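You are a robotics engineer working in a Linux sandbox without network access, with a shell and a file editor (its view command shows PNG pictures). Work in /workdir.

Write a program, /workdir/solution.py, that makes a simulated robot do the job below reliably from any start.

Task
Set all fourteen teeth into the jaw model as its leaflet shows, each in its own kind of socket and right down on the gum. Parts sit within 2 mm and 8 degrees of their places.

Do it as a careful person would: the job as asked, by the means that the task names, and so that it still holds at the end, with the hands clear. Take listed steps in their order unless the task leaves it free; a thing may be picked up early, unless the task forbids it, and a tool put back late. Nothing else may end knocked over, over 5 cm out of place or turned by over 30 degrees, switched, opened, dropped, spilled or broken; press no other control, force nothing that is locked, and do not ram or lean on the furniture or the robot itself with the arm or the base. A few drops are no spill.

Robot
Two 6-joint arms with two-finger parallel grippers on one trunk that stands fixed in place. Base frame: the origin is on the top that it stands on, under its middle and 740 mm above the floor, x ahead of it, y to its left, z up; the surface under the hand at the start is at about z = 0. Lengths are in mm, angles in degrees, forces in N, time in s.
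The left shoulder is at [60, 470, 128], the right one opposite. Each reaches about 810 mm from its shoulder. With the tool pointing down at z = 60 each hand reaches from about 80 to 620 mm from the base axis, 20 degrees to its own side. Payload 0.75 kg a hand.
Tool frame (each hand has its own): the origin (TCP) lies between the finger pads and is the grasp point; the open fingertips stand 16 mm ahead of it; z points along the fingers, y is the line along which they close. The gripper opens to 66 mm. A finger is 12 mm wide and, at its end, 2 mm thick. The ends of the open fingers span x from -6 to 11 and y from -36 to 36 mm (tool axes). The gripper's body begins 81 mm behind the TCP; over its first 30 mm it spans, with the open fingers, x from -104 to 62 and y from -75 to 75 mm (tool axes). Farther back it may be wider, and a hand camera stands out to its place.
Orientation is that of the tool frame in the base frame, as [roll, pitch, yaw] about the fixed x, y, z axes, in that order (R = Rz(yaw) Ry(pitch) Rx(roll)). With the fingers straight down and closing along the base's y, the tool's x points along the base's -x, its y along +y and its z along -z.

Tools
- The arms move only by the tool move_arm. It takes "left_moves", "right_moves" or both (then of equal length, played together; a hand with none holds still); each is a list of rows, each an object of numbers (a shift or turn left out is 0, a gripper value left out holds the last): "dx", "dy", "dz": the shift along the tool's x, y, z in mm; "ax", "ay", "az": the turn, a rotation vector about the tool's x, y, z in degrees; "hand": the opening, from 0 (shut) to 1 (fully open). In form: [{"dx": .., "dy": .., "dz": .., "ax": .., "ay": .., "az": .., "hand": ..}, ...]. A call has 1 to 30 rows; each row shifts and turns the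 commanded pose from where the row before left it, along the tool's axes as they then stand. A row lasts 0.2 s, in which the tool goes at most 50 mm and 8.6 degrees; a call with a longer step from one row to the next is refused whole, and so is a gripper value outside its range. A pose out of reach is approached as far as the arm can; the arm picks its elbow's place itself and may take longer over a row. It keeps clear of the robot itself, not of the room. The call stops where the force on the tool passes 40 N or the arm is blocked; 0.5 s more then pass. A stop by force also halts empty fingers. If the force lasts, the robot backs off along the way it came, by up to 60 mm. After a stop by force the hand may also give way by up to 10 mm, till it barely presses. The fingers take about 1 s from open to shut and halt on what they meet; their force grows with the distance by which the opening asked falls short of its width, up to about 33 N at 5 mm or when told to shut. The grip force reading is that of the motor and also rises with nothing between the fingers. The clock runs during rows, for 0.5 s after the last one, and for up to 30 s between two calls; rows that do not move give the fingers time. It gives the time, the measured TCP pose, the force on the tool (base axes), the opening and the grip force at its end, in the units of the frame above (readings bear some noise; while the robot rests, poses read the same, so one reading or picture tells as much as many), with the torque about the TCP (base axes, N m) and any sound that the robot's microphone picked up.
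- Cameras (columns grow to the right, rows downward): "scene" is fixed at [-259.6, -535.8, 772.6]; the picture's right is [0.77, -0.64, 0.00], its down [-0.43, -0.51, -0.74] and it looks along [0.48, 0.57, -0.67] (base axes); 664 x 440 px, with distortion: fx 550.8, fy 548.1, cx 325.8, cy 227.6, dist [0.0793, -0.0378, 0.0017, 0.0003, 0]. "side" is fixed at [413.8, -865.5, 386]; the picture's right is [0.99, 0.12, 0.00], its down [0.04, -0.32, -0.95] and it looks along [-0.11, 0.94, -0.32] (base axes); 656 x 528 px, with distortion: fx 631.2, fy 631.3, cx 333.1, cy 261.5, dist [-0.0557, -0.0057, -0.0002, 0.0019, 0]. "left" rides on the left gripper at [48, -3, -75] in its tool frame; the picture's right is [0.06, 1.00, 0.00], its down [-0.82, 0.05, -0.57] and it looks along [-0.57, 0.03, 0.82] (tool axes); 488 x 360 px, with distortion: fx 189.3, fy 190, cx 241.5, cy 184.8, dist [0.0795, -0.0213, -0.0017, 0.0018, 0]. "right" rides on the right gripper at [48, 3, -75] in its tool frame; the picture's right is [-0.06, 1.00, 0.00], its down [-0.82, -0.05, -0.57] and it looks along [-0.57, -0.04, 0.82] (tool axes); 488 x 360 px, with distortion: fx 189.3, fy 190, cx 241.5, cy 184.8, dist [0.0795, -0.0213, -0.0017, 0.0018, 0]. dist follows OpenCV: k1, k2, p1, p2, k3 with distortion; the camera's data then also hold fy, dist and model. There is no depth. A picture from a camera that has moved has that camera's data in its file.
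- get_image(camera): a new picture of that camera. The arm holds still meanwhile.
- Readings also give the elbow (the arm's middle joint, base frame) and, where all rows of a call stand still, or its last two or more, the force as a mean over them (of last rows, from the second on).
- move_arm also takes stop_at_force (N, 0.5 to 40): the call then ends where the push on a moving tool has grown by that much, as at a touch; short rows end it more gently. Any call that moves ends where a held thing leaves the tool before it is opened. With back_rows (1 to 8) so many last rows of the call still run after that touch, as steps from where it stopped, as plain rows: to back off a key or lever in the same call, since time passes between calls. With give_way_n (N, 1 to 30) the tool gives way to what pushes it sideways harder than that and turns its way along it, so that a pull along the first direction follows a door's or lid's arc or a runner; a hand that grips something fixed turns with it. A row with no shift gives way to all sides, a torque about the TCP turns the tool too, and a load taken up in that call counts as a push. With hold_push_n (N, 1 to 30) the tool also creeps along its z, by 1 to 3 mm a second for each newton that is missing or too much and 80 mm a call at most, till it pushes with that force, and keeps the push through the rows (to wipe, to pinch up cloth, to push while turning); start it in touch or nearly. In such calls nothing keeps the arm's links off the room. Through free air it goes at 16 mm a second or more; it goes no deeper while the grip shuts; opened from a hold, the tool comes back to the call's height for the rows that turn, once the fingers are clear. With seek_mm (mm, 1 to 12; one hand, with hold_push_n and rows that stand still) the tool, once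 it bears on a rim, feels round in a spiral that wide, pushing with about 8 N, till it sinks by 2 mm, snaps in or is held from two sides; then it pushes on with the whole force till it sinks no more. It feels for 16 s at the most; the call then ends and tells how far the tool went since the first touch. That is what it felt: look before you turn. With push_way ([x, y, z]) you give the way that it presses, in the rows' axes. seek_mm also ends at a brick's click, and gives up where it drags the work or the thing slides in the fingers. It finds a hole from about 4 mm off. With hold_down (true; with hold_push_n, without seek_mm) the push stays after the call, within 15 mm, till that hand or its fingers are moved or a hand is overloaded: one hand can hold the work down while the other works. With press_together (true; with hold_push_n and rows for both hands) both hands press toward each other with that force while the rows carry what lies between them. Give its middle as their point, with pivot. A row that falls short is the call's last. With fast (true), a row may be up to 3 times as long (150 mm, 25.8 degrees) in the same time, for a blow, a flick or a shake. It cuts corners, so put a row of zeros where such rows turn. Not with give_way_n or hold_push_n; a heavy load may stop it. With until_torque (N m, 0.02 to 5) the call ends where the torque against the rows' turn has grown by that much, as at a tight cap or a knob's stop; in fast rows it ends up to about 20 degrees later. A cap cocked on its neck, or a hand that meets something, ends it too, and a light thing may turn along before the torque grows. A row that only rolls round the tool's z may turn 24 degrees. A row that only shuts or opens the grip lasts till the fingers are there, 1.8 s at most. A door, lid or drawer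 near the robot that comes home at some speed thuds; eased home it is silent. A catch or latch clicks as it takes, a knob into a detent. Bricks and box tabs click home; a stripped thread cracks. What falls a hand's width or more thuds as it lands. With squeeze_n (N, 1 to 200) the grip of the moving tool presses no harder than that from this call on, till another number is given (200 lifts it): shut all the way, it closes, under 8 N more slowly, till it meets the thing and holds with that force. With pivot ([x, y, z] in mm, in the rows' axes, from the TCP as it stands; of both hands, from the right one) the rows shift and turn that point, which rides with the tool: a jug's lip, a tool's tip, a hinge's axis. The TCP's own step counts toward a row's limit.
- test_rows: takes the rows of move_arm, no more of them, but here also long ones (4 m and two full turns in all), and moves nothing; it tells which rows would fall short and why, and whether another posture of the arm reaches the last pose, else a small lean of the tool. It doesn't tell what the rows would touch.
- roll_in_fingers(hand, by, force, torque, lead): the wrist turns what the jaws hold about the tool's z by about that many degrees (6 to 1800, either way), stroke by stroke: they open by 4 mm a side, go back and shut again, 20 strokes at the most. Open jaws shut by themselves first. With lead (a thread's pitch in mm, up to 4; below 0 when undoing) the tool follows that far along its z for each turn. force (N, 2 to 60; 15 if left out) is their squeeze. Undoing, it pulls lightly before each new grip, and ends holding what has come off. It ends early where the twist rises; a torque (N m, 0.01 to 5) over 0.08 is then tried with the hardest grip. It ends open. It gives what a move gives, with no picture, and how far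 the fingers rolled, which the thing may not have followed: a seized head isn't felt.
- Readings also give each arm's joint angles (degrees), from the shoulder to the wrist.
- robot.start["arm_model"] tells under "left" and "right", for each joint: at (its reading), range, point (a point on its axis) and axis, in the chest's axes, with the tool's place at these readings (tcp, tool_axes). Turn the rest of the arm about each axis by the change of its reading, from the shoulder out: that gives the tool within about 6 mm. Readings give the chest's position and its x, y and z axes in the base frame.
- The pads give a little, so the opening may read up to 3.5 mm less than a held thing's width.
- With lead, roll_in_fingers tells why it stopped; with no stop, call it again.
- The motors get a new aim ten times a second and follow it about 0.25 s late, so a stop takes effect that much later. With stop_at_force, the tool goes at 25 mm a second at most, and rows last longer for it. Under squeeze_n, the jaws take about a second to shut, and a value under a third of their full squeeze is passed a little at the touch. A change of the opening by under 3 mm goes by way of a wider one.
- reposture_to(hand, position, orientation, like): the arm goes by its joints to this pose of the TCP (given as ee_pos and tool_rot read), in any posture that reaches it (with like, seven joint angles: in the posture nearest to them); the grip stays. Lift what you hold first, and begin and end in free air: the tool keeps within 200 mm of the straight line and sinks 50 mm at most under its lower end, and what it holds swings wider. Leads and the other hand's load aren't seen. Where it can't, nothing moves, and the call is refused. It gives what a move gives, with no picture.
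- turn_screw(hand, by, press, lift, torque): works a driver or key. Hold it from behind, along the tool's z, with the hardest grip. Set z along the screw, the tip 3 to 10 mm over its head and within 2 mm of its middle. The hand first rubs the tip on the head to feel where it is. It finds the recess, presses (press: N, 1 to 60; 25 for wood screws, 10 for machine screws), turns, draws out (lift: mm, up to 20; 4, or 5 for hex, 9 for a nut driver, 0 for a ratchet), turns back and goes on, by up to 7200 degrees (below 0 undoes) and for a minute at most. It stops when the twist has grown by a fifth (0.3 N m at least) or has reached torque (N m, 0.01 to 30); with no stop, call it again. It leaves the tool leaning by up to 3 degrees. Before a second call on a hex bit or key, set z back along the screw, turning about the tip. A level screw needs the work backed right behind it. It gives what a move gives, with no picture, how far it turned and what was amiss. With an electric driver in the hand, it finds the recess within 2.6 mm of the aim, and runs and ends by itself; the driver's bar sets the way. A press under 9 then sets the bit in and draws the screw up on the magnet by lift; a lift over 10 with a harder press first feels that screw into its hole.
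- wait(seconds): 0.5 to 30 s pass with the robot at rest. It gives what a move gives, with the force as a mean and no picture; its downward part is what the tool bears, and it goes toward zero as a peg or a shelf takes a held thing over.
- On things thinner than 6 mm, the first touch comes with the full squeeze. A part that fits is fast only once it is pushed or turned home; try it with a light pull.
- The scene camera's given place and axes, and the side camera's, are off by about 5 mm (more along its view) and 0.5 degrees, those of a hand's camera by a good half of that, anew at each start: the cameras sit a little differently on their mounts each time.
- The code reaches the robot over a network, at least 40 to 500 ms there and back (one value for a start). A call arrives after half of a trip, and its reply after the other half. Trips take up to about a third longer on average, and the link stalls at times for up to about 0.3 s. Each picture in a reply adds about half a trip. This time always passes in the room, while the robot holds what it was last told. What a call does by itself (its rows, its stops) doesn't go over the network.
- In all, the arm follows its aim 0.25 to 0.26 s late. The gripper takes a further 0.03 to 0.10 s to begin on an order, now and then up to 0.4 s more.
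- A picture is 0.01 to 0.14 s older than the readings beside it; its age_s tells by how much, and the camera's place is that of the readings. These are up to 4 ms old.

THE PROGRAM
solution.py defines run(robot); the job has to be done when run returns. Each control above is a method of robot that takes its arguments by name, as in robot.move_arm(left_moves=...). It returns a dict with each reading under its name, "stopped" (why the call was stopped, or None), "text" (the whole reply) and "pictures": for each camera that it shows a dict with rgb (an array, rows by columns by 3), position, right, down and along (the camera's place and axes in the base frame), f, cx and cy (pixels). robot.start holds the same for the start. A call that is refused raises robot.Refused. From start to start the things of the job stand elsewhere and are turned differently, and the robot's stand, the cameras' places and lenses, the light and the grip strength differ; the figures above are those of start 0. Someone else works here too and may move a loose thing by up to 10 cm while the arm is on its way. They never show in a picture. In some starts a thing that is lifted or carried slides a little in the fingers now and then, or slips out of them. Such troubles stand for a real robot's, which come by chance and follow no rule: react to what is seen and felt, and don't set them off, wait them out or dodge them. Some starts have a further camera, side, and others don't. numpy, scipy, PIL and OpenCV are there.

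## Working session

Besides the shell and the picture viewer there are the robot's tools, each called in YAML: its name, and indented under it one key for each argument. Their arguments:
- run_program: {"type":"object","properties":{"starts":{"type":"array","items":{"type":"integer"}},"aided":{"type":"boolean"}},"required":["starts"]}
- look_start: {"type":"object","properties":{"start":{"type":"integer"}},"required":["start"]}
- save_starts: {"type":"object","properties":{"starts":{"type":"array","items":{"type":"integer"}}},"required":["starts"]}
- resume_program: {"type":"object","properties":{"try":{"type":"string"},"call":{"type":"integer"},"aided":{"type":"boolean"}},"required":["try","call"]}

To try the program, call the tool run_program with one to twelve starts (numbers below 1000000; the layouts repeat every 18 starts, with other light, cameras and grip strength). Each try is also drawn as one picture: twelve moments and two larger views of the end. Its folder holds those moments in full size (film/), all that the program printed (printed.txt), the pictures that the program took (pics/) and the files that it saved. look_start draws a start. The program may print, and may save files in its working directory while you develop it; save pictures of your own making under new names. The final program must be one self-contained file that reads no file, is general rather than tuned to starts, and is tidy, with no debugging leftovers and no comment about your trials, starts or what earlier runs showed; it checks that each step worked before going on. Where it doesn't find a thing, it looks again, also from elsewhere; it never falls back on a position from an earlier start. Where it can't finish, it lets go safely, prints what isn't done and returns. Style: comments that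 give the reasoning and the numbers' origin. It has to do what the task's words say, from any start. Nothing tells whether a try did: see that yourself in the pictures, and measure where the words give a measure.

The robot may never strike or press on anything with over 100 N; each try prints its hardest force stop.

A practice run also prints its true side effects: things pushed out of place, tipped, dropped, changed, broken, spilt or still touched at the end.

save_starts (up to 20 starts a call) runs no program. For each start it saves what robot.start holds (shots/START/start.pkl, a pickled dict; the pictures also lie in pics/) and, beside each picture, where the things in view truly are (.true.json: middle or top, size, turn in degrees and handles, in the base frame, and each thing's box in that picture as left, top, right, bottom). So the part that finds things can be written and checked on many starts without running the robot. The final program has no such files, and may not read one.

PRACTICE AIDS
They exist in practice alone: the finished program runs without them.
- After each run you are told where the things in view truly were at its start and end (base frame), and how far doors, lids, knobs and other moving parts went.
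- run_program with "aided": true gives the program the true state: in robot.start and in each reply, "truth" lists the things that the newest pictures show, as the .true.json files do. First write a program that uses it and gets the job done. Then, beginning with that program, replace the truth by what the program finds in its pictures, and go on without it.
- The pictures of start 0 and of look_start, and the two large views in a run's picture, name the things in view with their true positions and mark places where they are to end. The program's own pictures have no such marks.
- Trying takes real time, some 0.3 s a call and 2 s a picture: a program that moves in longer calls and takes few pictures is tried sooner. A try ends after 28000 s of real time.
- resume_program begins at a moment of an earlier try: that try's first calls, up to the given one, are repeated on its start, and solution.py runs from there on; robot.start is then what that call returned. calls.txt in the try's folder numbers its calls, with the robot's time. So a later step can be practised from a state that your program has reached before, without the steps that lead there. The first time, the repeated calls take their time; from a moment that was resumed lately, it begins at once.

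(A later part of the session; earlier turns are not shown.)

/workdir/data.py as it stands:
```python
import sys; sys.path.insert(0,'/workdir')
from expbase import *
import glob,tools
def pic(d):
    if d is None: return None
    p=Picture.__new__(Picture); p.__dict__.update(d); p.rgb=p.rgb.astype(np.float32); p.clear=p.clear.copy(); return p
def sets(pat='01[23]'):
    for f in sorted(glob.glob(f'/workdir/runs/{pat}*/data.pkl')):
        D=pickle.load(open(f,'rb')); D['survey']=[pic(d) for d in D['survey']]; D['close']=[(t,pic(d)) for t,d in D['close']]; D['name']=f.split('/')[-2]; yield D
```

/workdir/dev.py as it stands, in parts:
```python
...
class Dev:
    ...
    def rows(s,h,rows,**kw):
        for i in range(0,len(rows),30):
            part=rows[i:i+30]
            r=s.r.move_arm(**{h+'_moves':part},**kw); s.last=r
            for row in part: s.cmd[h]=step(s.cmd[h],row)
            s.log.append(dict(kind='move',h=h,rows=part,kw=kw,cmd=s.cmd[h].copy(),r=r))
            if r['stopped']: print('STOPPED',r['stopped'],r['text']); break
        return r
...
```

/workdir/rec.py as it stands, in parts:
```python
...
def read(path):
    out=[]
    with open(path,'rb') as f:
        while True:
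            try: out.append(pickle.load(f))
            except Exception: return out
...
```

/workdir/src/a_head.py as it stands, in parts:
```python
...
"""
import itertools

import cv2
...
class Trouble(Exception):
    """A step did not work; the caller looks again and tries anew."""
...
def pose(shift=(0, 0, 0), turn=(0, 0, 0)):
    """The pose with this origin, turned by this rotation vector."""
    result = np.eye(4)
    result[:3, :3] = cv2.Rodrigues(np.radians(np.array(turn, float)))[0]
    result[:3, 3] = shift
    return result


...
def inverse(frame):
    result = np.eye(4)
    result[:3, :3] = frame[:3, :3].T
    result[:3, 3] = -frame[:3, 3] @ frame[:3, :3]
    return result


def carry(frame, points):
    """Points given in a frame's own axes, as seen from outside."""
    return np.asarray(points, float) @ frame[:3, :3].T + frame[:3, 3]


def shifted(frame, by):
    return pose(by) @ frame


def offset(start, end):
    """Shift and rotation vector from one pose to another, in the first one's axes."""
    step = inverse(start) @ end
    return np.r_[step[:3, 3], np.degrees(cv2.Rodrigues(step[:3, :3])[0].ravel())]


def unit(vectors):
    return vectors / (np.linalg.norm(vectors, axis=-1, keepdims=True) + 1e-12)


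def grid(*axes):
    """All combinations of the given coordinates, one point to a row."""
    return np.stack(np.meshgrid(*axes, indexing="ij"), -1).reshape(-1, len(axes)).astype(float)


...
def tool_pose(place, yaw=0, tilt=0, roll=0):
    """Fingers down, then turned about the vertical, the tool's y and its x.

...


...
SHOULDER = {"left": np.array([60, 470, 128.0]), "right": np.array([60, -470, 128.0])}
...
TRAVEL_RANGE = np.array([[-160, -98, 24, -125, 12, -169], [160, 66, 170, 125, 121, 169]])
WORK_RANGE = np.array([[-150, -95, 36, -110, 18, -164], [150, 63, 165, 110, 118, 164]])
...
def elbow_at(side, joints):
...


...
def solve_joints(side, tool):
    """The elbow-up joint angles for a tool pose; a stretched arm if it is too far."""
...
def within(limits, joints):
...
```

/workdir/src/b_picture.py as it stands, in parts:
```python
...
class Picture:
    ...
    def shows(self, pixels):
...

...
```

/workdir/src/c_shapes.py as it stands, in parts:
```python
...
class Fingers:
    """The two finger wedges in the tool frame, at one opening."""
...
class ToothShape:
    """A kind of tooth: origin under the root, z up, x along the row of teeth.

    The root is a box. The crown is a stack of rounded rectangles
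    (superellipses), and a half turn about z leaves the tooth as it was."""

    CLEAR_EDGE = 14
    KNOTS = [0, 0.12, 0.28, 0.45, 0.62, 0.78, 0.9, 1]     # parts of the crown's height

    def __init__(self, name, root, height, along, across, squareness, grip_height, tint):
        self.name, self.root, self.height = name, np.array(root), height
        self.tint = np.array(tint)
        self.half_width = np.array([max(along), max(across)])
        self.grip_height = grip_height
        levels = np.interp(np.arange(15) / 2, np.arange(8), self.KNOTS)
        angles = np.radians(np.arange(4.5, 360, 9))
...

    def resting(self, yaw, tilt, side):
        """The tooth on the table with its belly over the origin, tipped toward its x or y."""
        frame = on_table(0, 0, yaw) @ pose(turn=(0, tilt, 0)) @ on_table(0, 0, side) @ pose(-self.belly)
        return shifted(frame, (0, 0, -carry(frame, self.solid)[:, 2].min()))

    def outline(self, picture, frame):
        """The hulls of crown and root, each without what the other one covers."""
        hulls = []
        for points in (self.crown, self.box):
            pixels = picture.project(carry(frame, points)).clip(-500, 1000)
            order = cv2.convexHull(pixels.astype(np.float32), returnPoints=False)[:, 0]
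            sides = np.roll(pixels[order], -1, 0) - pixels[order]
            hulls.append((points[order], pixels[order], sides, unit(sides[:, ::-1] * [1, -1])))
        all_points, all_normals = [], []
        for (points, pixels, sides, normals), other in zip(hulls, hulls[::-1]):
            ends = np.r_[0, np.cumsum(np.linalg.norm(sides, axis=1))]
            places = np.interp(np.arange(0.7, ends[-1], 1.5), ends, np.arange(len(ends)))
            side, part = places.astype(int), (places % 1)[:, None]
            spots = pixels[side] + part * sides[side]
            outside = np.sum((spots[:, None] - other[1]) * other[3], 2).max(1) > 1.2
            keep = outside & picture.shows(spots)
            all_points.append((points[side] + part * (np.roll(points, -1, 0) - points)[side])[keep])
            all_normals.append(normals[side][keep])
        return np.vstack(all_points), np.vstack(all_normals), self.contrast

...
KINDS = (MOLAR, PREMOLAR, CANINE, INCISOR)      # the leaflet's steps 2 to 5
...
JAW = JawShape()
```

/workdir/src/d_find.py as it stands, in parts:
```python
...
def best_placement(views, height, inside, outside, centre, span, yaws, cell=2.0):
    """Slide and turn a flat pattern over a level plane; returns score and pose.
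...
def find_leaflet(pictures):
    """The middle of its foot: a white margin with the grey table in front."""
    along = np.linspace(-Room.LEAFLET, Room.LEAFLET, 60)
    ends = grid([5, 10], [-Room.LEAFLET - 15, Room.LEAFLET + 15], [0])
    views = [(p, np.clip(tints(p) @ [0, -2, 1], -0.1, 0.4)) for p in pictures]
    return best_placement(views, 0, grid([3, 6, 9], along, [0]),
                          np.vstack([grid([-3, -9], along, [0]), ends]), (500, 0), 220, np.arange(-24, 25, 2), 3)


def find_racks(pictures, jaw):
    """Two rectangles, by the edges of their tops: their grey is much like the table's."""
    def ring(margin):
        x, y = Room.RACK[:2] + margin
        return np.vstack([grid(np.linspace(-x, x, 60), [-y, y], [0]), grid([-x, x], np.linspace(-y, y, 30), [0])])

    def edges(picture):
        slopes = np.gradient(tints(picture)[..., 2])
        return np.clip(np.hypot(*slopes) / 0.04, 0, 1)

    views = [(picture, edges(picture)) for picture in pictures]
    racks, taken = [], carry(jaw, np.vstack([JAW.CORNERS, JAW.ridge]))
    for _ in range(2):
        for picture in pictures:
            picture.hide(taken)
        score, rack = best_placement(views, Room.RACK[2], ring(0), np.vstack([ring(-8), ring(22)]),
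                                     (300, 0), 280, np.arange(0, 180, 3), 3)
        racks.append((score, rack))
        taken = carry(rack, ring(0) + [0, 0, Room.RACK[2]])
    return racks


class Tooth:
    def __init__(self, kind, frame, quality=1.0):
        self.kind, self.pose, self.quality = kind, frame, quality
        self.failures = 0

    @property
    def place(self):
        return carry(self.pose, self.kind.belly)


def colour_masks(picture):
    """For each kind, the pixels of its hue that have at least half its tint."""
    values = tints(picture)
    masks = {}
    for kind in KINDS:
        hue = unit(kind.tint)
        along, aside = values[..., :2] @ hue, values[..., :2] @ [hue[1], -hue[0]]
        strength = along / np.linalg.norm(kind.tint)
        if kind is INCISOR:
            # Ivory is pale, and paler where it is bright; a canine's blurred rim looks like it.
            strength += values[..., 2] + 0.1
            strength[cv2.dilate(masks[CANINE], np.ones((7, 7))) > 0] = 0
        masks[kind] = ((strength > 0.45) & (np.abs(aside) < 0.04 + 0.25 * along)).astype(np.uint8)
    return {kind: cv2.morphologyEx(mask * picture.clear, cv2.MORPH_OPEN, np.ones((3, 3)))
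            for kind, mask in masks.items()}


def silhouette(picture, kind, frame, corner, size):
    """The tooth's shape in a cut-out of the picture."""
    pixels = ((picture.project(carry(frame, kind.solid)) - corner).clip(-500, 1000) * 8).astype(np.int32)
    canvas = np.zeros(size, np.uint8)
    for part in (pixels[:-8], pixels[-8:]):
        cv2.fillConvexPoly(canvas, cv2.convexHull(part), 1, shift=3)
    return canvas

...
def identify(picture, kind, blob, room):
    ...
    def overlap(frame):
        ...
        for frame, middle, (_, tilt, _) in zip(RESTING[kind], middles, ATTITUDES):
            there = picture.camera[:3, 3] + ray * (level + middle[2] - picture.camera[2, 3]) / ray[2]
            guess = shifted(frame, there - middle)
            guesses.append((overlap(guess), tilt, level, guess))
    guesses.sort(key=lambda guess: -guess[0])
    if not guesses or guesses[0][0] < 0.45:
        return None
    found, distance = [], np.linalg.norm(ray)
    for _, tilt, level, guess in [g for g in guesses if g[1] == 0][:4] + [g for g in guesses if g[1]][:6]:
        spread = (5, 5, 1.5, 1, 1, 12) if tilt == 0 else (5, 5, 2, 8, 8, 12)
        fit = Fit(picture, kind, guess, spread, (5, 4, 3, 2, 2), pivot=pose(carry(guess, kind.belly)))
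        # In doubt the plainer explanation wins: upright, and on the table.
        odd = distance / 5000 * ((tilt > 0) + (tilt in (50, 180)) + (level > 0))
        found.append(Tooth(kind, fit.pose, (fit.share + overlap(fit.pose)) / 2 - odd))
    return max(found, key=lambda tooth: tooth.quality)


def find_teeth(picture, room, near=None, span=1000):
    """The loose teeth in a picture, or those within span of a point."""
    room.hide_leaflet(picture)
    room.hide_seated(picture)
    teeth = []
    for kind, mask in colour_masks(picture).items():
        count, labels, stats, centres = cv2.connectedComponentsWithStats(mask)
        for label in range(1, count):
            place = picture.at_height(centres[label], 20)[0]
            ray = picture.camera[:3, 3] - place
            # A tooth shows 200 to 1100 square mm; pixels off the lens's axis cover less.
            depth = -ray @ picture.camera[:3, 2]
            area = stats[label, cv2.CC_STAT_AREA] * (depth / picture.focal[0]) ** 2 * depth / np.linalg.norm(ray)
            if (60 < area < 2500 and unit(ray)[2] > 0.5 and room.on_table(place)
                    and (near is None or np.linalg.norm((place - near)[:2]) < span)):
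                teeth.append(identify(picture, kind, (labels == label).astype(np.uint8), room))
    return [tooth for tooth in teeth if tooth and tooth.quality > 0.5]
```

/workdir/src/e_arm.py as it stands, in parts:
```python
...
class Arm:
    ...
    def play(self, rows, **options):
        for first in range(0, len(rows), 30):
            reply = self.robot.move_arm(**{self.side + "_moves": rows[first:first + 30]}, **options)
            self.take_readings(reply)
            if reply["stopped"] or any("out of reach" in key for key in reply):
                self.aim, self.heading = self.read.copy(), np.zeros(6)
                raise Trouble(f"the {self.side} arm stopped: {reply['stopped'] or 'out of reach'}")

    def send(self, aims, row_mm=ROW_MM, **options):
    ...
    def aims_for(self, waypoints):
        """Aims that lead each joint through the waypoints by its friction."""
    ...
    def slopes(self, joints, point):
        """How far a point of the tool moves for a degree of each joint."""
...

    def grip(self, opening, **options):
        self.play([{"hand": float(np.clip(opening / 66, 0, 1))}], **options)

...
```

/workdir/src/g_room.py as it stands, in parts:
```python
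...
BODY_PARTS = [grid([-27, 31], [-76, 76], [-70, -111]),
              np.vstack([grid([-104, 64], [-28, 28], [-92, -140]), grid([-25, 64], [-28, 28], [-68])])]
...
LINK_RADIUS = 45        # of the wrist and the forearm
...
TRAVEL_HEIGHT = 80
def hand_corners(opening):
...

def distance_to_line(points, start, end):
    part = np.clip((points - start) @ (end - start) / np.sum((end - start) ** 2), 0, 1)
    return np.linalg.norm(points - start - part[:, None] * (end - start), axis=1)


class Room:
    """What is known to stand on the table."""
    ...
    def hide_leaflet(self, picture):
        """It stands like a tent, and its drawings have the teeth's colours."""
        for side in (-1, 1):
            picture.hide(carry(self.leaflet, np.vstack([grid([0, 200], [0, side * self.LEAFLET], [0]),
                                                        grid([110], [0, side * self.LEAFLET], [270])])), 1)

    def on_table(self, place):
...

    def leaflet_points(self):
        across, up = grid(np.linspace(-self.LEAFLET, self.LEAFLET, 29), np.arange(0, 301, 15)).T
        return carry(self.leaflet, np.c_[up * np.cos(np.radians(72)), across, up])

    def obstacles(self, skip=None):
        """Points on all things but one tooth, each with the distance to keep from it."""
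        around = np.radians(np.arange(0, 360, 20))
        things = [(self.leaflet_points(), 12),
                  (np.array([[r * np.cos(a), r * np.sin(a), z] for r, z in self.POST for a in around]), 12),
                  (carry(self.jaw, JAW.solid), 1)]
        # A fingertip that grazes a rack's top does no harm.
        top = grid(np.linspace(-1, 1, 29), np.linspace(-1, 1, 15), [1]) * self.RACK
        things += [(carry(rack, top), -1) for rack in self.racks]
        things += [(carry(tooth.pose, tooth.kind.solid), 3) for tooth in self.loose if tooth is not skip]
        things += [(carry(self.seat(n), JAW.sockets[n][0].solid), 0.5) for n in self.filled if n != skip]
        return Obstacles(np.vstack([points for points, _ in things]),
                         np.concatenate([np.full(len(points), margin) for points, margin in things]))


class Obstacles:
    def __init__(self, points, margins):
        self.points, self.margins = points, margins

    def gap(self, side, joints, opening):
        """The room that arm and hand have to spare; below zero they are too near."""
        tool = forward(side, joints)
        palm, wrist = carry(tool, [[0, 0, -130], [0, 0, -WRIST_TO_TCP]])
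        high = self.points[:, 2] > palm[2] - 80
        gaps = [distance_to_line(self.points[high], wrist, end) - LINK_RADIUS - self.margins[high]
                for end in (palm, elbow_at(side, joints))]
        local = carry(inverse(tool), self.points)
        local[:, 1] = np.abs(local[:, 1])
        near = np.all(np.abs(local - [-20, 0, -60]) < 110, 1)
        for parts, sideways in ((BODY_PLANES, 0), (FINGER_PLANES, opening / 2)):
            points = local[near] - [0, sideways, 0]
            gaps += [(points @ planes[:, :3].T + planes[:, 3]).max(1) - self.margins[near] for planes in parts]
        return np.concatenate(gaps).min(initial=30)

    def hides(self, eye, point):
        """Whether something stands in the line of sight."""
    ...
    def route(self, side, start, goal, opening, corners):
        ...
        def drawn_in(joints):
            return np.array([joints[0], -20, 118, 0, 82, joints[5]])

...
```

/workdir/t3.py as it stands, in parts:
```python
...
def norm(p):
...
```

View /workdir/v/a.png

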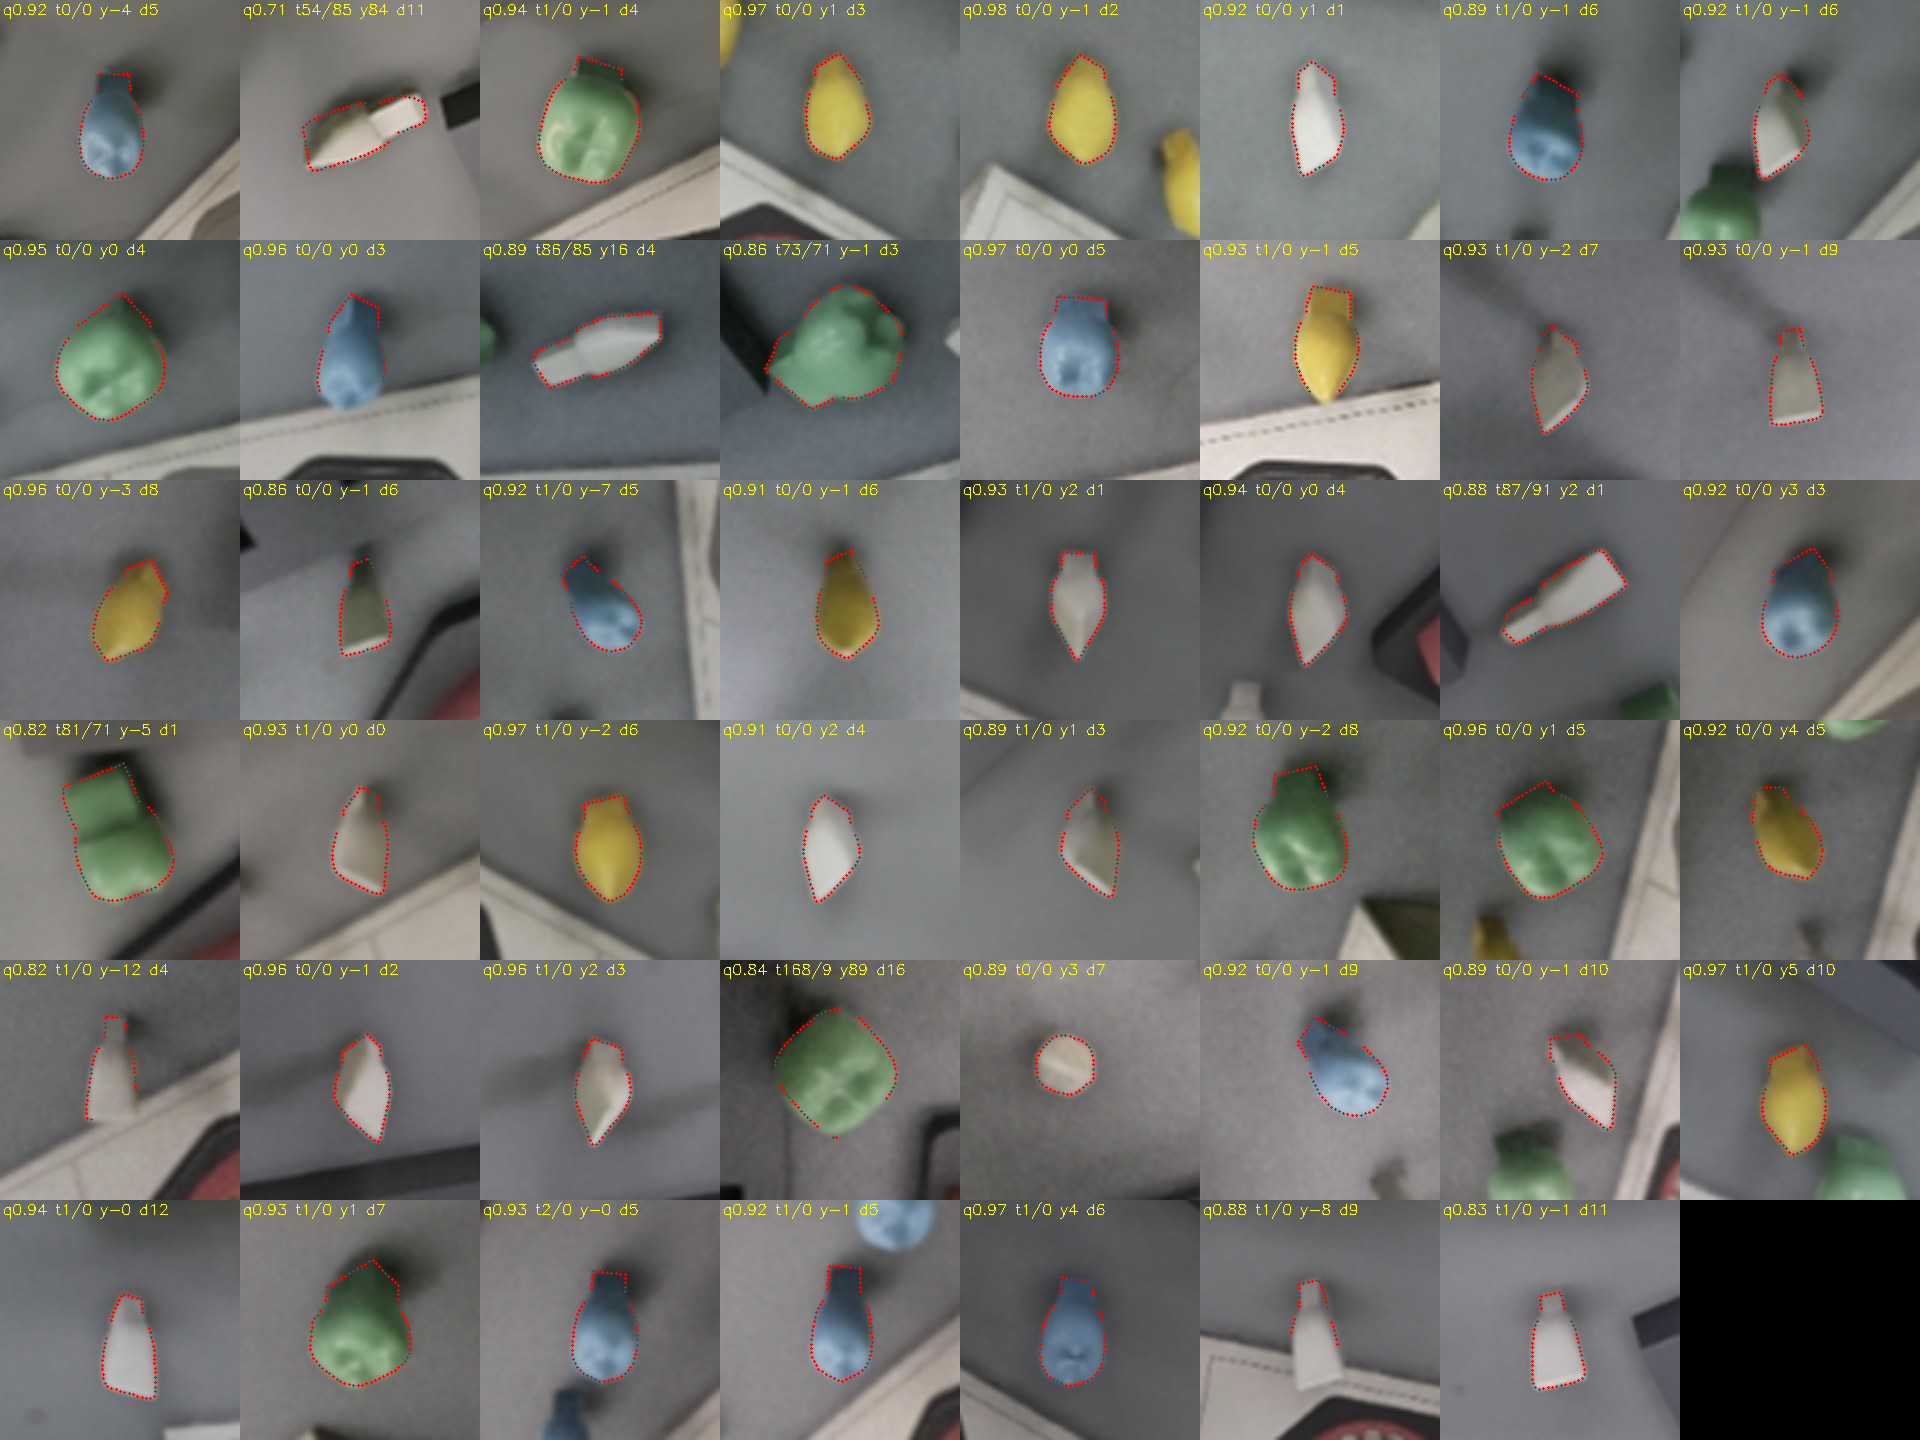

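View /workdir/v/b.png

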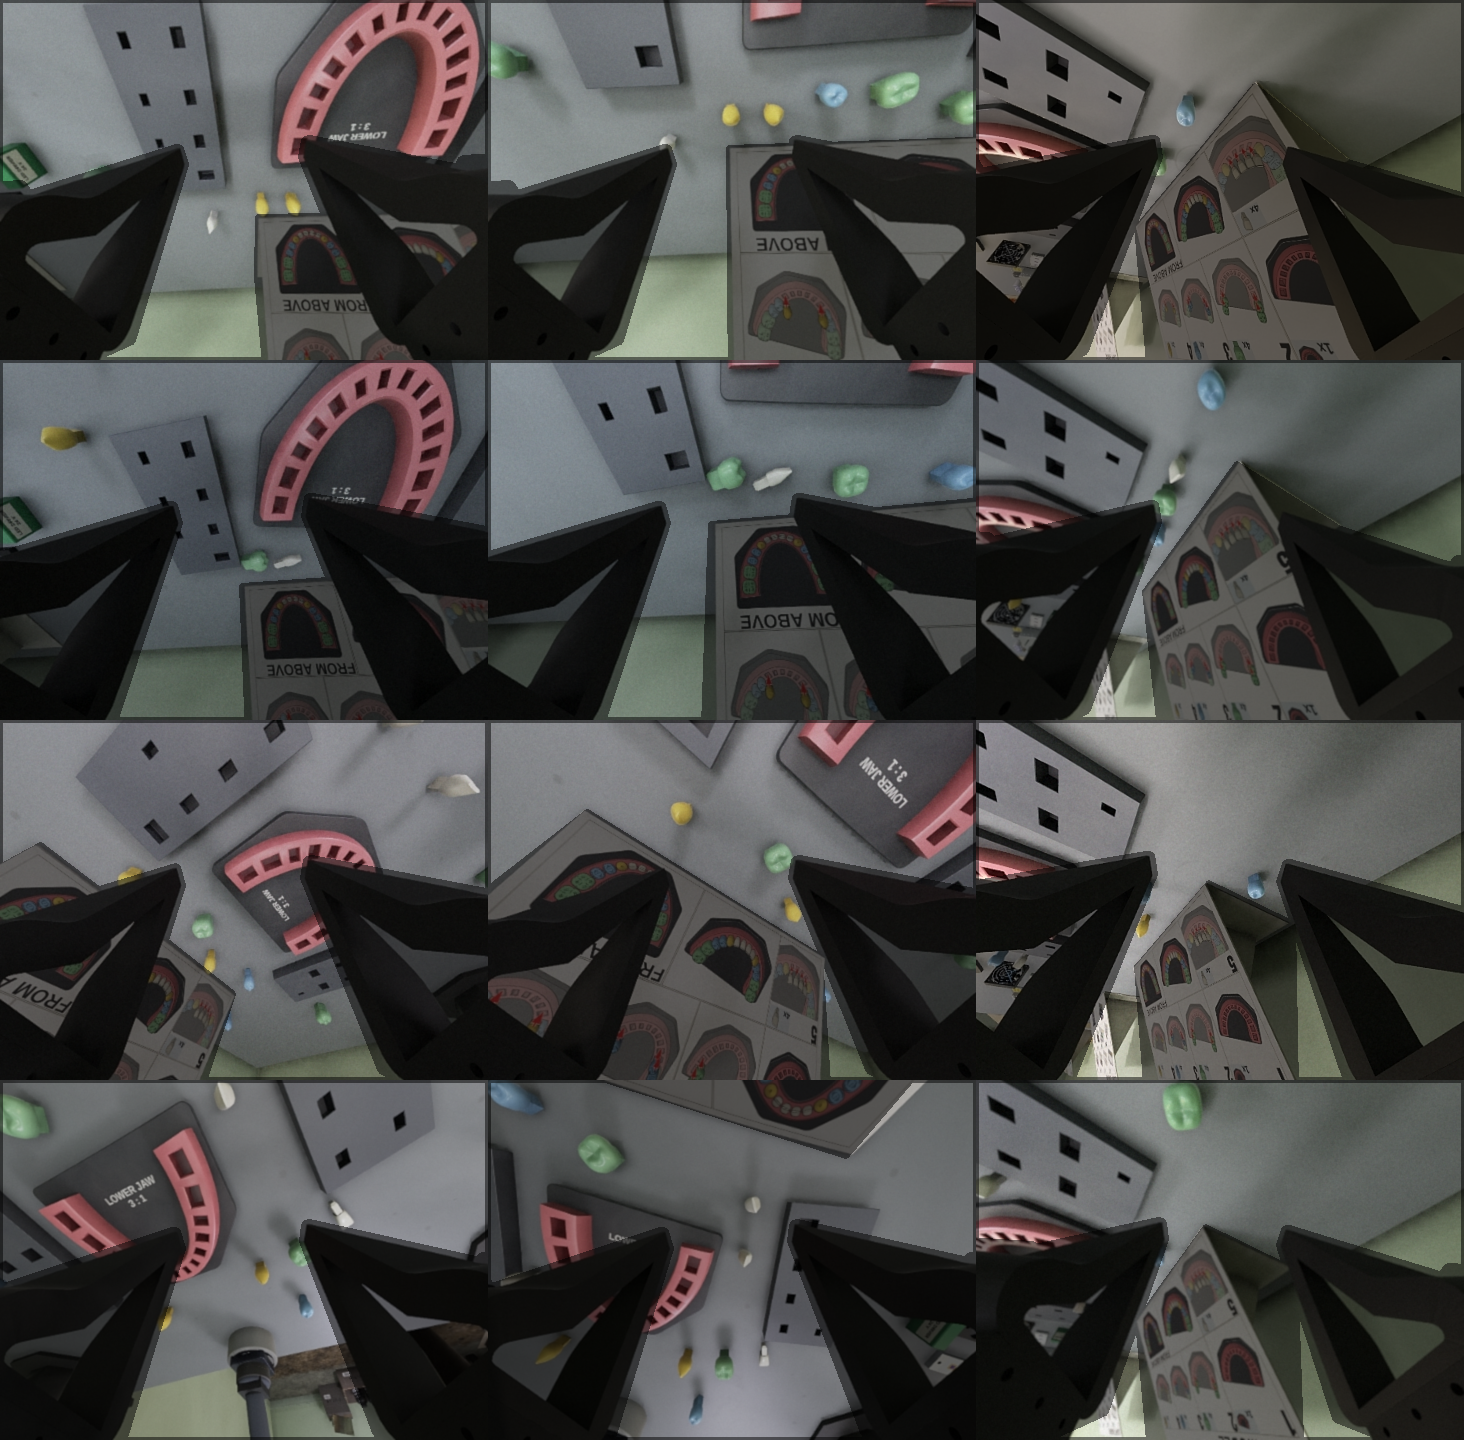

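```bash
cd /workdir; python3 - <<'E'
s=open('src/d_find.py').read()
s=s.replace("        score, rack = best_placement(views, Room.RACK[2]","        _, rack = best_placement(views, Room.RACK[2]").replace("                                     (300, 0), 280","                                 (300, 0), 280").replace("racks.append((score, rack))","racks.append(rack)")
s=s.replace("(500, 0), 220, np.arange(-24, 25, 2), 3)\n","(500, 0), 220, np.arange(-24, 25, 2), 3)[1]\n")
a=s.index("class Tooth:"); b=s.index("def colour_masks")
s=s[:a]+'''class Tooth:
    """A loose tooth as last seen. quality (0 to 1) tells how well its pose fitted."""

    def __init__(self, kind, frame, quality=1.0, eye=None):
        self.kind, self.pose, self.quality, self.eye = kind, frame, quality, eye
        self.failures = 0

    @property
    def place(self):
        return carry(self.pose, self.kind.belly)

    @property
    def upright(self):
        return self.pose[2, 2] > np.cos(np.radians(12))

    @property
    def trust(self):
        """A near view counts for more than a far one."""
        return self.quality - np.linalg.norm(self.eye - self.place) / 2000

    def may_be(self, other):
        """Whether two sightings can be of one tooth: each is least sure along its ray."""
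        def off_ray(seen, place):
            return np.linalg.norm(np.cross(unit(seen.place - seen.eye), place - seen.eye))

        return (self.kind is other.kind and np.linalg.norm(self.place - other.place) < 40
                and min(off_ray(self, other.place), off_ray(other, self.place)) < 15)

    def agrees_with(self, other):
        turns = [np.linalg.norm(offset(self.pose, other.pose @ on_table(0, 0, yaw))[3:]) for yaw in (0, 180)]
        return min(turns) < 18 and np.linalg.norm(self.place - other.place) < 9


'''+s[b:]
s=s.replace("[g for g in guesses if g[1]][:6]:","[g for g in guesses if g[1]][:16]:\n        if tilt and any(tooth.quality > 0.92 and tooth.upright for tooth in found):\n            break")
s=s.replace("(fit.share + overlap(fit.pose)) / 2 - odd))","(fit.share + overlap(fit.pose)) / 2 - odd, picture.camera[:3, 3]))")
s=s.replace("tooth.quality > 0.5]","tooth.quality > 0.6]")
open('src/d_find.py','w').write(s)

s=open('src/g_room.py').read()
s=s.replace("grid([110], [0, side * self.LEAFLET], [270])","grid([90, 120], [0, side * self.LEAFLET], [275])")
s=s.replace('''        things = [(self.leaflet_points(), 12),
''','''        things = [(self.leaflet_points(self.leaflet), 12),
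                  # Another job's leaflet stands in line with it, right of the teeth.
                  (self.leaflet_points(on_table(self.leaflet[0, 3] - 20, -540)), 12),
''')
s=s.replace("    def leaflet_points(self):","    def leaflet_points(self, foot):").replace("return carry(self.leaflet, np.c_[up","return carry(foot, np.c_[up")
s=s.replace('''                         np.concatenate([np.full(len(points), margin) for points, margin in things]))
''','''                         np.concatenate([np.full(len(points), margin) for points, margin in things]),
                         self.leaflet[0, 3] + 195)

    def note(self, seen):
        """Enter a sighting, unless the tooth is already known from a better one."""
        same = [tooth for tooth in self.loose if tooth.may_be(seen)]
        if all(seen.trust > tooth.trust for tooth in same):
            seen.failures = max((tooth.failures for tooth in same), default=0)
            self.loose = [tooth for tooth in self.loose if tooth not in same] + [seen]

    def empty_sockets(self, kind):
        return [n for n, socket in enumerate(JAW.sockets) if socket[0] is kind and n not in self.filled]

    def keep_likeliest(self):
        """There are no more loose teeth than empty sockets; the rest only look alike."""
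        ranked = sorted(self.loose, key=lambda tooth: -tooth.trust)
        self.loose = [tooth for kind in KINDS
                      for tooth in [t for t in ranked if t.kind is kind][:len(self.empty_sockets(kind))]]
''')
s=s.replace('''    def __init__(self, points, margins):
        self.points, self.margins = points, margins
''','''    # A wall runs along the table's left end, just past the arm's foot. Right of
    # the teeth lie another job's parts, up to 60 mm high.
    WALL_FOR_HAND, WALL_FOR_ELBOW = 545, 505
    PARTS_FROM, PARTS_HEIGHT = -270, 70
    BODY = np.vstack(BODY_PARTS)

    def __init__(self, points, margins, far_wall):
        self.points, self.margins, self.far_wall = points, margins, far_wall
''')
s=s.replace('''        high = self.points[:, 2] > palm[2] - 80
        gaps = [distance_to_line(self.points[high], wrist, end) - LINK_RADIUS - self.margins[high]
                for end in (palm, elbow_at(side, joints))]
''','''        elbow = elbow_at(side, joints)
        x, y, z = carry(tool, self.BODY).T
        gaps = [self.far_wall - x, self.WALL_FOR_HAND - y, [self.WALL_FOR_ELBOW - elbow[1]], z - 10,
                np.maximum(y - self.PARTS_FROM, z - self.PARTS_HEIGHT)]
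        high = self.points[:, 2] > palm[2] - 80
        gaps += [distance_to_line(self.points[high], wrist, end) - LINK_RADIUS - self.margins[high]
                 for end in (palm, elbow)]
''')
s=s.replace("return np.array([joints[0], -20, 118, 0, 82, joints[5]])","return np.array([joints[0], -10, 105, 0, 85, joints[5]])")
s=s.replace('''def distance_to_line(''','''def at_travel_height(tool, corners):
    """The pose straight above, where the lowest corner is a little over travel height."""
    return shifted(tool, (0, 0, max(0, TRAVEL_HEIGHT + 4 - carry(tool, corners)[:, 2].min())))


def distance_to_line(''')
open('src/g_room.py','w').write(s)

s=open('src/c_shapes.py').read()
s=s.replace('''    def outline(self, picture, frame):
        """The hulls of crown and root''','''    def width(self, held):
        """The tooth's width between the fingers, given its pose in the tool frame."""
        return np.ptp(carry(held, self.points)[:, 1])

    def outline(self, picture, frame):
        """The hulls of crown and root''')
s=s.replace('''            keep = outside & picture.shows(spots)
            all_points.append((points[side] + part * (np.roll(points, -1, 0) - points)[side])[keep])
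''','''            spatial = points[side] + part * (np.roll(points, -1, 0) - points)[side]
            keep = outside & picture.shows(spots) & (spatial[:, 2] >= self.sunk)
            all_points.append(spatial[keep])
''')
s=s.replace('''    KNOTS = [0, 0.12''','''    sunk = -1       # the outline below this height is left out
    KNOTS = [0, 0.12''')
s=s.replace('''    def resting(self''','''    def in_gum(self):
        """The same shape without the part that a socket hides."""
        shape = copy.copy(self)
        shape.sunk = JAW.DEPTH + 1
        return shape

    def resting(self''')
open('src/c_shapes.py','w').write(s)
s=open('src/a_head.py').read()
s=s.replace("import itertools\n","import copy\nimport functools\nimport itertools\n")
open('src/a_head.py','w').write(s)

s=open('src/e_arm.py').read()
s=s.replace('''    def grip(self''','''    def push(self, waypoints, point, by):
        """Follow the waypoints and then bear down with a point of the tool.

        If all joints took part, the blocked ones would stick and the others
        drag it aside. So the shoulder pushes, and the wrist keeps it in line."""
        aims = self.aims_for(waypoints)
        step, pushing = np.zeros(6), [1, 3, 4]
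        step[pushing] = np.linalg.solve(self.slopes(waypoints[-1], point)[:, pushing], [0, 0, -by])
        self.send(aims + [aims[-1] + step * part for part in (1 / 3, 2 / 3, 1)])

    def straight_up(self, heights):
        return [solve_joints(self.side, shifted(self.tool, (0, 0, height))) for height in heights]

    def grip(self''')
s=s.replace('''            reply = self.robot.move_arm(**{self.side + "_moves": rows[first:first + 30]}, **options)
''','''            try:
                reply = self.robot.move_arm(**{self.side + "_moves": rows[first:first + 30]}, **options)
            except self.robot.Refused as refusal:
                self.aim = self.read.copy()
                raise Trouble(f"a move was refused: {refusal}") from refusal
''')
open('src/e_arm.py','w').write(s)
E
cat > src/h_plan.py <<'E'
# ---------------------------------------------------------------- planning

FINGERTIPS = np.array([Fingers.MIDDLE, 0, Fingers.TIP])
PLAY = 9        # the least by which the fingers open beyond a tooth's width


def grasps(kind):
    """Tool poses in the tooth's frame, with the fingertips 5 mm past its belly."""
    return [tool_pose(kind.belly, yaw, tilt) @ pose(np.array([0, 0, 5]) - FINGERTIPS)
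            for yaw in (0, 180, 90, 270) for tilt in range(-180, 180, 15)]


def lean_of(tool):
    return np.degrees(np.arccos(np.clip(-tool[2, 2], -1, 1)))


class Planner:
    """Finds the way of one tooth into a socket.

    An arm reaches little more than its own half of the jaw, the fingers only
    fit in from cheek and tongue, and a lying tooth has to be stood up. So the
    tooth may have to be put down and gripped anew; stops counts how often.
    A plan is a tuple that begins with its cost, which is infinite for none."""

    NO_PLAN = (np.inf,)

    def __init__(self, room, tooth, slack=0):
        self.room, self.kind, self.slack = room, tooth.kind, slack
        self.obstacles = room.obstacles(skip=tooth)
        self.grasps = grasps(self.kind)
        self.known = {}

    def effort(self, side, tool, held, steepest):
        """The cost of coming straight down to a pose: least when upright and with room."""
        lean = lean_of(tool)
        if lean > steepest or abs(tool[2, 1]) > 0.3:
            return np.inf
        joints = solve_joints(side, tool)
        if not within(WORK_RANGE, joints):
            return np.inf
        opening = self.kind.width(held) + PLAY
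        top = at_travel_height(tool, np.vstack([hand_corners(opening), carry(held, self.kind.solid)]))
        above = [solve_joints(side, t) for t in (shifted(tool, (0, 0, 12)), shifted(tool, (0, 0, 28)), top)]
        if not within(TRAVEL_RANGE, above):
            return np.inf
        gap = np.inf
        for step in [joints] + above:
            gap = min(gap, self.obstacles.gap(side, step, opening))
            if gap < -self.slack:
                return np.inf
        return lean / 10 + max(0, 52 - joints[2]) / 8 + max(0, 35 - joints[4]) / 8 + max(0, 4 - gap) / 2

    @functools.cached_property
    def spots(self):
        """Free places in the middle of the table, the roomiest first."""
        places = grid(np.arange(110, 460, 15), np.arange(-225, 226, 15), [0])
        low = self.obstacles.points[self.obstacles.points[:, 2] < 120, :2]
        free = cKDTree(low).query(places[:, :2])[0]
        spots = []
        for index in np.argsort(np.abs(places[:, 1]) / 8 - np.minimum(free, 60)):
            if free[index] > 28 and all(np.linalg.norm(places[index] - spot) > 50 for spot in spots):
                spots.append(places[index])
        return spots[:14]

    def remembered(self, key, find, *arguments):
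        if key not in self.known:
            self.known[key] = find(*arguments)
        return self.known[key]

    def into_socket(self, side, held):
        """(cost, the socket's number, its pose in the jaw turned to suit the grip)."""
        plans = [self.NO_PLAN]
        if abs(held[1, 1]) > 0.95:
            for number, flip in itertools.product(self.room.empty_sockets(self.kind), (0, 180)):
                socket = JAW.sockets[number][1] @ on_table(0, 0, flip)
                tool = self.room.jaw @ socket @ pose((0, 0, -15)) @ inverse(held)
                plans.append((self.effort(side, tool, held, 33), number, socket))
        return min(plans, key=lambda plan: plan[0])

    def onto_table(self, side, held, stops):
        """(cost, None, the tooth's pose), from where it goes on with so many stops.

        With stops below zero, any free place will do."""
        attitudes = [(0, 0)] + [(90, side) for side in (0, 90, 180, 270) if stops]
        best, usable = self.NO_PLAN, 0
        for index, spot in enumerate(self.spots):
            before = best[0]
            for tilt, turn in attitudes:
                resting = self.kind.resting(0, tilt, turn)
                if lean_of(resting @ inverse(held)) > 52:
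                    continue
                for yaw in range(0, 360, 30):
                    place = on_table(*spot[:2], yaw) @ resting
                    cost = self.effort(side, place @ inverse(held), held, 52) + index / 5 + tilt / 90
                    if cost < best[0] and stops >= 0:
                        cost += self.remembered((index, tilt, turn, yaw, stops), self.pick, place, stops)[0]
                    best = min(best, (cost, None, place), key=lambda plan: plan[0])
            usable += before < np.inf
            if usable == 2:
                break
        return best

    def deliver(self, side, held, stops):
        return self.onto_table(side, held, stops - 1) if stops else self.into_socket(side, held)

    def pick(self, place, stops, penalty=None):
        """(cost, arm, grasp) for a tooth at this pose."""
        options = []
        for side, (index, grasp) in itertools.product(SHOULDER, enumerate(self.grasps)):
            if stops or (abs(grasp[1, 1]) > 0.95 and lean_of(grasp) < 33):
                cost = self.effort(side, place @ grasp, inverse(grasp), 58)
                options.append((cost + (penalty(side, place @ grasp) if penalty else 0), side, index))
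        best = self.NO_PLAN
        for cost, side, index in sorted(options):
            if cost >= best[0] or (stops and best[0] < np.inf and cost + 4 >= best[0]):
                break
            held = inverse(self.grasps[index])
            cost += self.remembered((side, index, stops), self.deliver, side, held, stops)[0]
            best = min(best, (cost, side, self.grasps[index]), key=lambda plan: plan[0])
        return best


E
cat > t6.py <<'E'
from data import *
import time
K={k.name:k for k in KINDS}
def mk(D):
    R=Room(D['jaw']); R.leaflet,R.racks=find_leaflet(D['survey']),None
    import copy; ps=copy.deepcopy(D['survey'])
    for p in ps: R.hide_leaflet(p)
    R.racks=find_racks(ps,D['jaw'])
    for p in D['survey']:
        for t in find_teeth(p,R): R.note(t)
    R.keep_likeliest(); return R
for D in sets():
    t0=time.time(); R=mk(D); T=[t for t in D['truth'] if t['name'].endswith('tooth')]
    print(D['name'],round(time.time()-t0,1),[round(min(np.linalg.norm(th.place[:2]-t['centre'][:2]) for th in R.loose if t['name'].startswith(th.kind.name))) for t in T])
    for kind in KINDS:
        for th in sorted([t for t in R.loose if t.kind is kind],key=lambda t:-abs(t.place[1]-R.jaw[1,3])):
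            t0=time.time(); P=Planner(R,th); place=th.pose; txt=''
            for stops in(0,1,2):
                plan=P.pick(place,stops)
                if plan[0]<np.inf: break
            while plan[0]<np.inf:
                c,side,G=plan; d=P.deliver(side,inverse(G),stops); txt+=f" {side[0]}{'xy'[int(abs(G[1,1])>.9)]} c{c:.1f} lean{lean_of(place@G):.0f}"
                if d[1] is not None: R.filled.add(d[1]); txt+=f' ->S{d[1]}'; break
                place=d[2]; stops-=1; txt+=f' ->{place[:2,3].round()} lean{lean_of(place@G):.0f}'; plan=P.pick(place,stops)
            R.loose.remove(th)
            if '[' in txt or not txt or 'lean0' not in txt: print('   ',kind.name,th.place.round(),'' if th.upright else 'LYING',txt or 'NO PLAN',round(time.time()-t0,1))
E
python3 t6.py
```

```text
012_start1 5.8 [2, 3, 4, 3, 5, 4, 2, 2, 5, 4, 2, 3, 5, 5]
    molar [114. 287.  24.]   ly c6.1 lean31 ->S12 0.1
    molar [453. 168.  23.]   ly c7.1 lean30 ->S13 0.0
    premolar [452. 265.  24.]   ly c1.5 lean1 ->S6 0.1
    premolar [140. -58.  25.]   ly c0.1 lean1 ->S7 0.1
    premolar [427.  21.  24.]   ly c3.0 lean15 ->S9 0.0
    canine [440. -90.  25.]   rx c0.3 lean1 ->[170. -60.] lean0 ly c0.0 lean0 ->S4 0.4
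    canine [442. -41.  24.]   ry c3.6 lean15 ->S5 0.0
    incisor [179. 260.   8.] LYING  ly c9.8 lean46 ->[110.  60.] lean45 ly c0.0 lean0 ->S0 0.2
    incisor [ 174. -162.   24.]   ry c0.1 lean1 ->S2 0.1
    incisor [120. -13.  25.]   ry c8.4 lean30 ->S3 0.0
012_start10 4.0 [7, 3, 7, 6, 4, 5, 5, 6, 6, 3, 4, 4, 8, 6]
    molar [332. 339.  23.]   ly c0.1 lean1 ->S11 0.0
    molar [450. 214.  26.]   ly c4.0 lean15 ->S13 0.1
    molar [445. -88.  14.] LYING  rx c8.2 lean31 ->[110.  60.] lean45 ry c0.0 lean0 ->S10 0.3
    molar [459.  37.  24.]   ly c6.1 lean31 ->S12 0.0
    premolar [439. 343.  25.]   ly c0.1 lean1 ->S6 0.1
    premolar [463. 147.  26.]   ly c3.0 lean15 ->S9 0.0
    canine [ 262. -286.   22.]   ry c0.1 lean1 ->S4 0.0
    canine [121. -21.  24.]   ly c3.2 lean14 ->S5 0.1
    incisor [ 163. -248.   24.]   ry c0.1 lean1 ->S0 0.1
    incisor [443. 263.  25.]   ly c3.4 lean15 ->S3 0.1
    incisor [159. 106.  24.]   ly c0.1 lean1 ->S2 0.1
    incisor [454. -36.   7.] LYING  ly c13.7 lean41 ->[125.   0.] lean45 ly c3.4 lean15 ->S1 0.2
012_start11 3.4 [6, 8, 5, 7, 7, 8, 9, 5, 6, 9, 5, 7, 6, 8]
    molar [ 167. -275.   22.]   ry c0.1 lean1 ->S10 0.0
    molar [ 58. 129.  22.]   ly c0.1 lean1 ->S13 0.0
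    molar [428. -22.  24.]   ry c3.1 lean15 ->S12 0.1
    premolar [204. 348.  26.]   ly c3.0 lean15 ->S6 0.1
    premolar [ 229. -304.   24.]   ry c0.1 lean1 ->S8 0.0
    premolar [580. 246.  25.]   lx c9.7 lean30 ->[425.   0.] lean30 ly c3.0 lean15 ->S7 0.4
    premolar [445. 134.  25.]   ly c0.1 lean1 ->S9 0.0
    canine [ 453. -141.   24.]   ry c3.2 lean15 ->S4 0.0
    canine [472.  51.  24.]   ly c3.3 lean15 ->S5 0.0
    incisor [ 279. -272.   24.]   ry c0.1 lean1 ->S0 0.1
    incisor [ 140. -108.   24.]   ry c0.1 lean1 ->S2 0.0
    incisor [108. -26.  24.]   ry c3.5 lean16 ->S3 0.1
012_start2 4.9 [1, 3, 4, 2, 2, 1, 0, 2, 1, 1, 2, 2, 2, 2]
    molar [437.  54.  23.]   ly c7.4 lean29 ->S12 0.0
    premolar [321. 303.  25.]   ly c0.1 lean1 ->S9 0.0
    premolar [  85. -134.   25.]   ry c0.1 lean1 ->S6 0.0
    premolar [463. 132.  25.]   ly c4.8 lean16 ->S8 0.0
    canine [186. -90.  24.]   ry c0.1 lean1 ->S4 0.1
    incisor [ 218. -212.    6.] LYING  rx c18.8 lean26 ->[ 198. -112.] lean30 rx c9.2 lean45 ->[155. -45.] lean45 ly c0.0 lean0 ->S0 1.5
    incisor [264. 139.  24.]   ly c0.1 lean1 ->S2 0.1
    incisor [ 439. -116.   24.]   ry c3.4 lean15 ->S3 0.0
012_start3 4.5 [1, 7, 4, 1, 2, 1, 3, 4, 2, 7, 3, 3, 5, 4]
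    molar [122. 337.  23.]   ly c6.1 lean31 ->S13 0.1
    molar [234. 124.  18.] LYING  ly c11.7 lean9 ->[162.  92.] lean0 ly c9.4 lean45 ->[185. 105.] lean45 ly c0.0 lean0 ->S11 3.2
    molar [128. -71.  22.]   ry c0.1 lean1 ->S12 0.0
    premolar [ 199. -273.   23.]   ry c0.1 lean1 ->S8 0.0
    premolar [441. 204.  26.]   ly c3.0 lean15 ->S7 0.0
    canine [ 259. -296.   23.]   ry c0.1 lean1 ->S4 0.0
    canine [443. -44.  24.]   ry c7.3 lean30 ->S5 0.0
    incisor [ 447. -184.   25.]   ry c1.5 lean1 ->S0 0.1
    incisor [ 120. -176.   24.]   ry c0.1 lean1 ->S1 0.1
    incisor [427. 104.  25.]   ly c3.6 lean15 ->S3 0.1
    incisor [447.  21.  25.]   ry c7.1 lean30 ->S2 0.0
012_start6 6.2 [1, 5, 9, 4, 4, 6, 7, 4, 7, 3, 4, 8, 4, 5]
    molar [474. 283.  24.]   ly c3.0 lean15 ->S13 0.0
    molar [463. 146.  23.]   ly c3.6 lean15 ->S10 0.0
    premolar [166. -54.  24.]   ly c0.1 lean1 ->S9 0.1
    premolar [120.  -6.  25.]   rx c0.9 lean1 ->[140. -60.] lean0 ry c0.0 lean0 ->S6 0.3
    premolar [178.   4.  25.]   ry c0.1 lean1 ->S8 0.0
    canine [ 163. -190.   24.]   ry c0.1 lean1 ->S4 0.0
    incisor [ 292. -121.   25.]   ry c0.1 lean1 ->S2 0.1
    incisor [480.  29.  24.]   lx c3.1 lean15 ->[155.   0.] lean15 ly c0.1 lean0 ->S3 0.5
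012_start7 6.4 [10, 7, 7, 5, 2, 5, 6, 11, 8, 10, 9, 9, 11, 9]
    molar [420. 247.  25.]   ly c1.5 lean1 ->S10 0.1
    molar [476. -15.  25.]   rx c3.4 lean15 ->[185.   0.] lean15 ly c0.0 lean0 ->S11 0.2
    molar [147. 205.  22.]   ly c0.1 lean1 ->S12 0.1
    molar [157.  55.  22.]   ly c0.1 lean1 ->S13 0.1
    premolar [ 265. -237.   23.]   ry c3.8 lean15 ->S6 0.0
    premolar [287. 409.  25.]   ly c0.1 lean1 ->S7 0.1
    premolar [ 94. 227.  25.]   ly c0.1 lean1 ->S8 0.0
    premolar [471. 108.  24.]   ly c1.8 lean1 ->S9 0.0
    canine [454. -62.  24.]   ry c3.5 lean15 ->S4 0.0
    canine [114. -16.  24.]   ly c3.3 lean15 ->S5 0.1
    incisor [ 474. -121.   25.]   ry c3.4 lean15 ->S0 0.1
    incisor [143. -74.  24.]   ly c0.1 lean1 ->S1 0.1
    incisor [488.  28.  25.]   lx c6.1 lean30 ->[155.   0.] lean30 ly c0.0 lean0 ->S2 0.4
012_start8 5.5 [5, 7, 3, 3, 3, 2, 2, 3, 3, 4, 2, 4, 4, 2]
    molar [129. 187.  22.]   ly c0.1 lean1 ->S13 0.0
    molar [ 86. 131.  23.]   ly c3.1 lean15 ->S10 0.0
    molar [171. 127.  22.]   ly c6.4 lean30 ->S12 0.0
    premolar [ 238. -168.   25.]   ry c0.1 lean1 ->S6 0.0
    premolar [451. 114.  25.]   ly c0.1 lean1 ->S7 0.0
    premolar [456. -57.  23.]   ly c6.6 lean30 ->S9 0.0
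    premolar [467.  66.  24.]   ly c3.4 lean16 ->S8 0.0
    incisor [ 247. -308.   24.]   ry c0.1 lean1 ->S0 0.1
    incisor [ 134. -172.   24.]   ry c0.1 lean1 ->S2 0.1
    incisor [ 470. -137.   24.]   rx c7.4 lean30 ->[140.   0.] lean30 ly c0.1 lean0 ->S3 0.3
```

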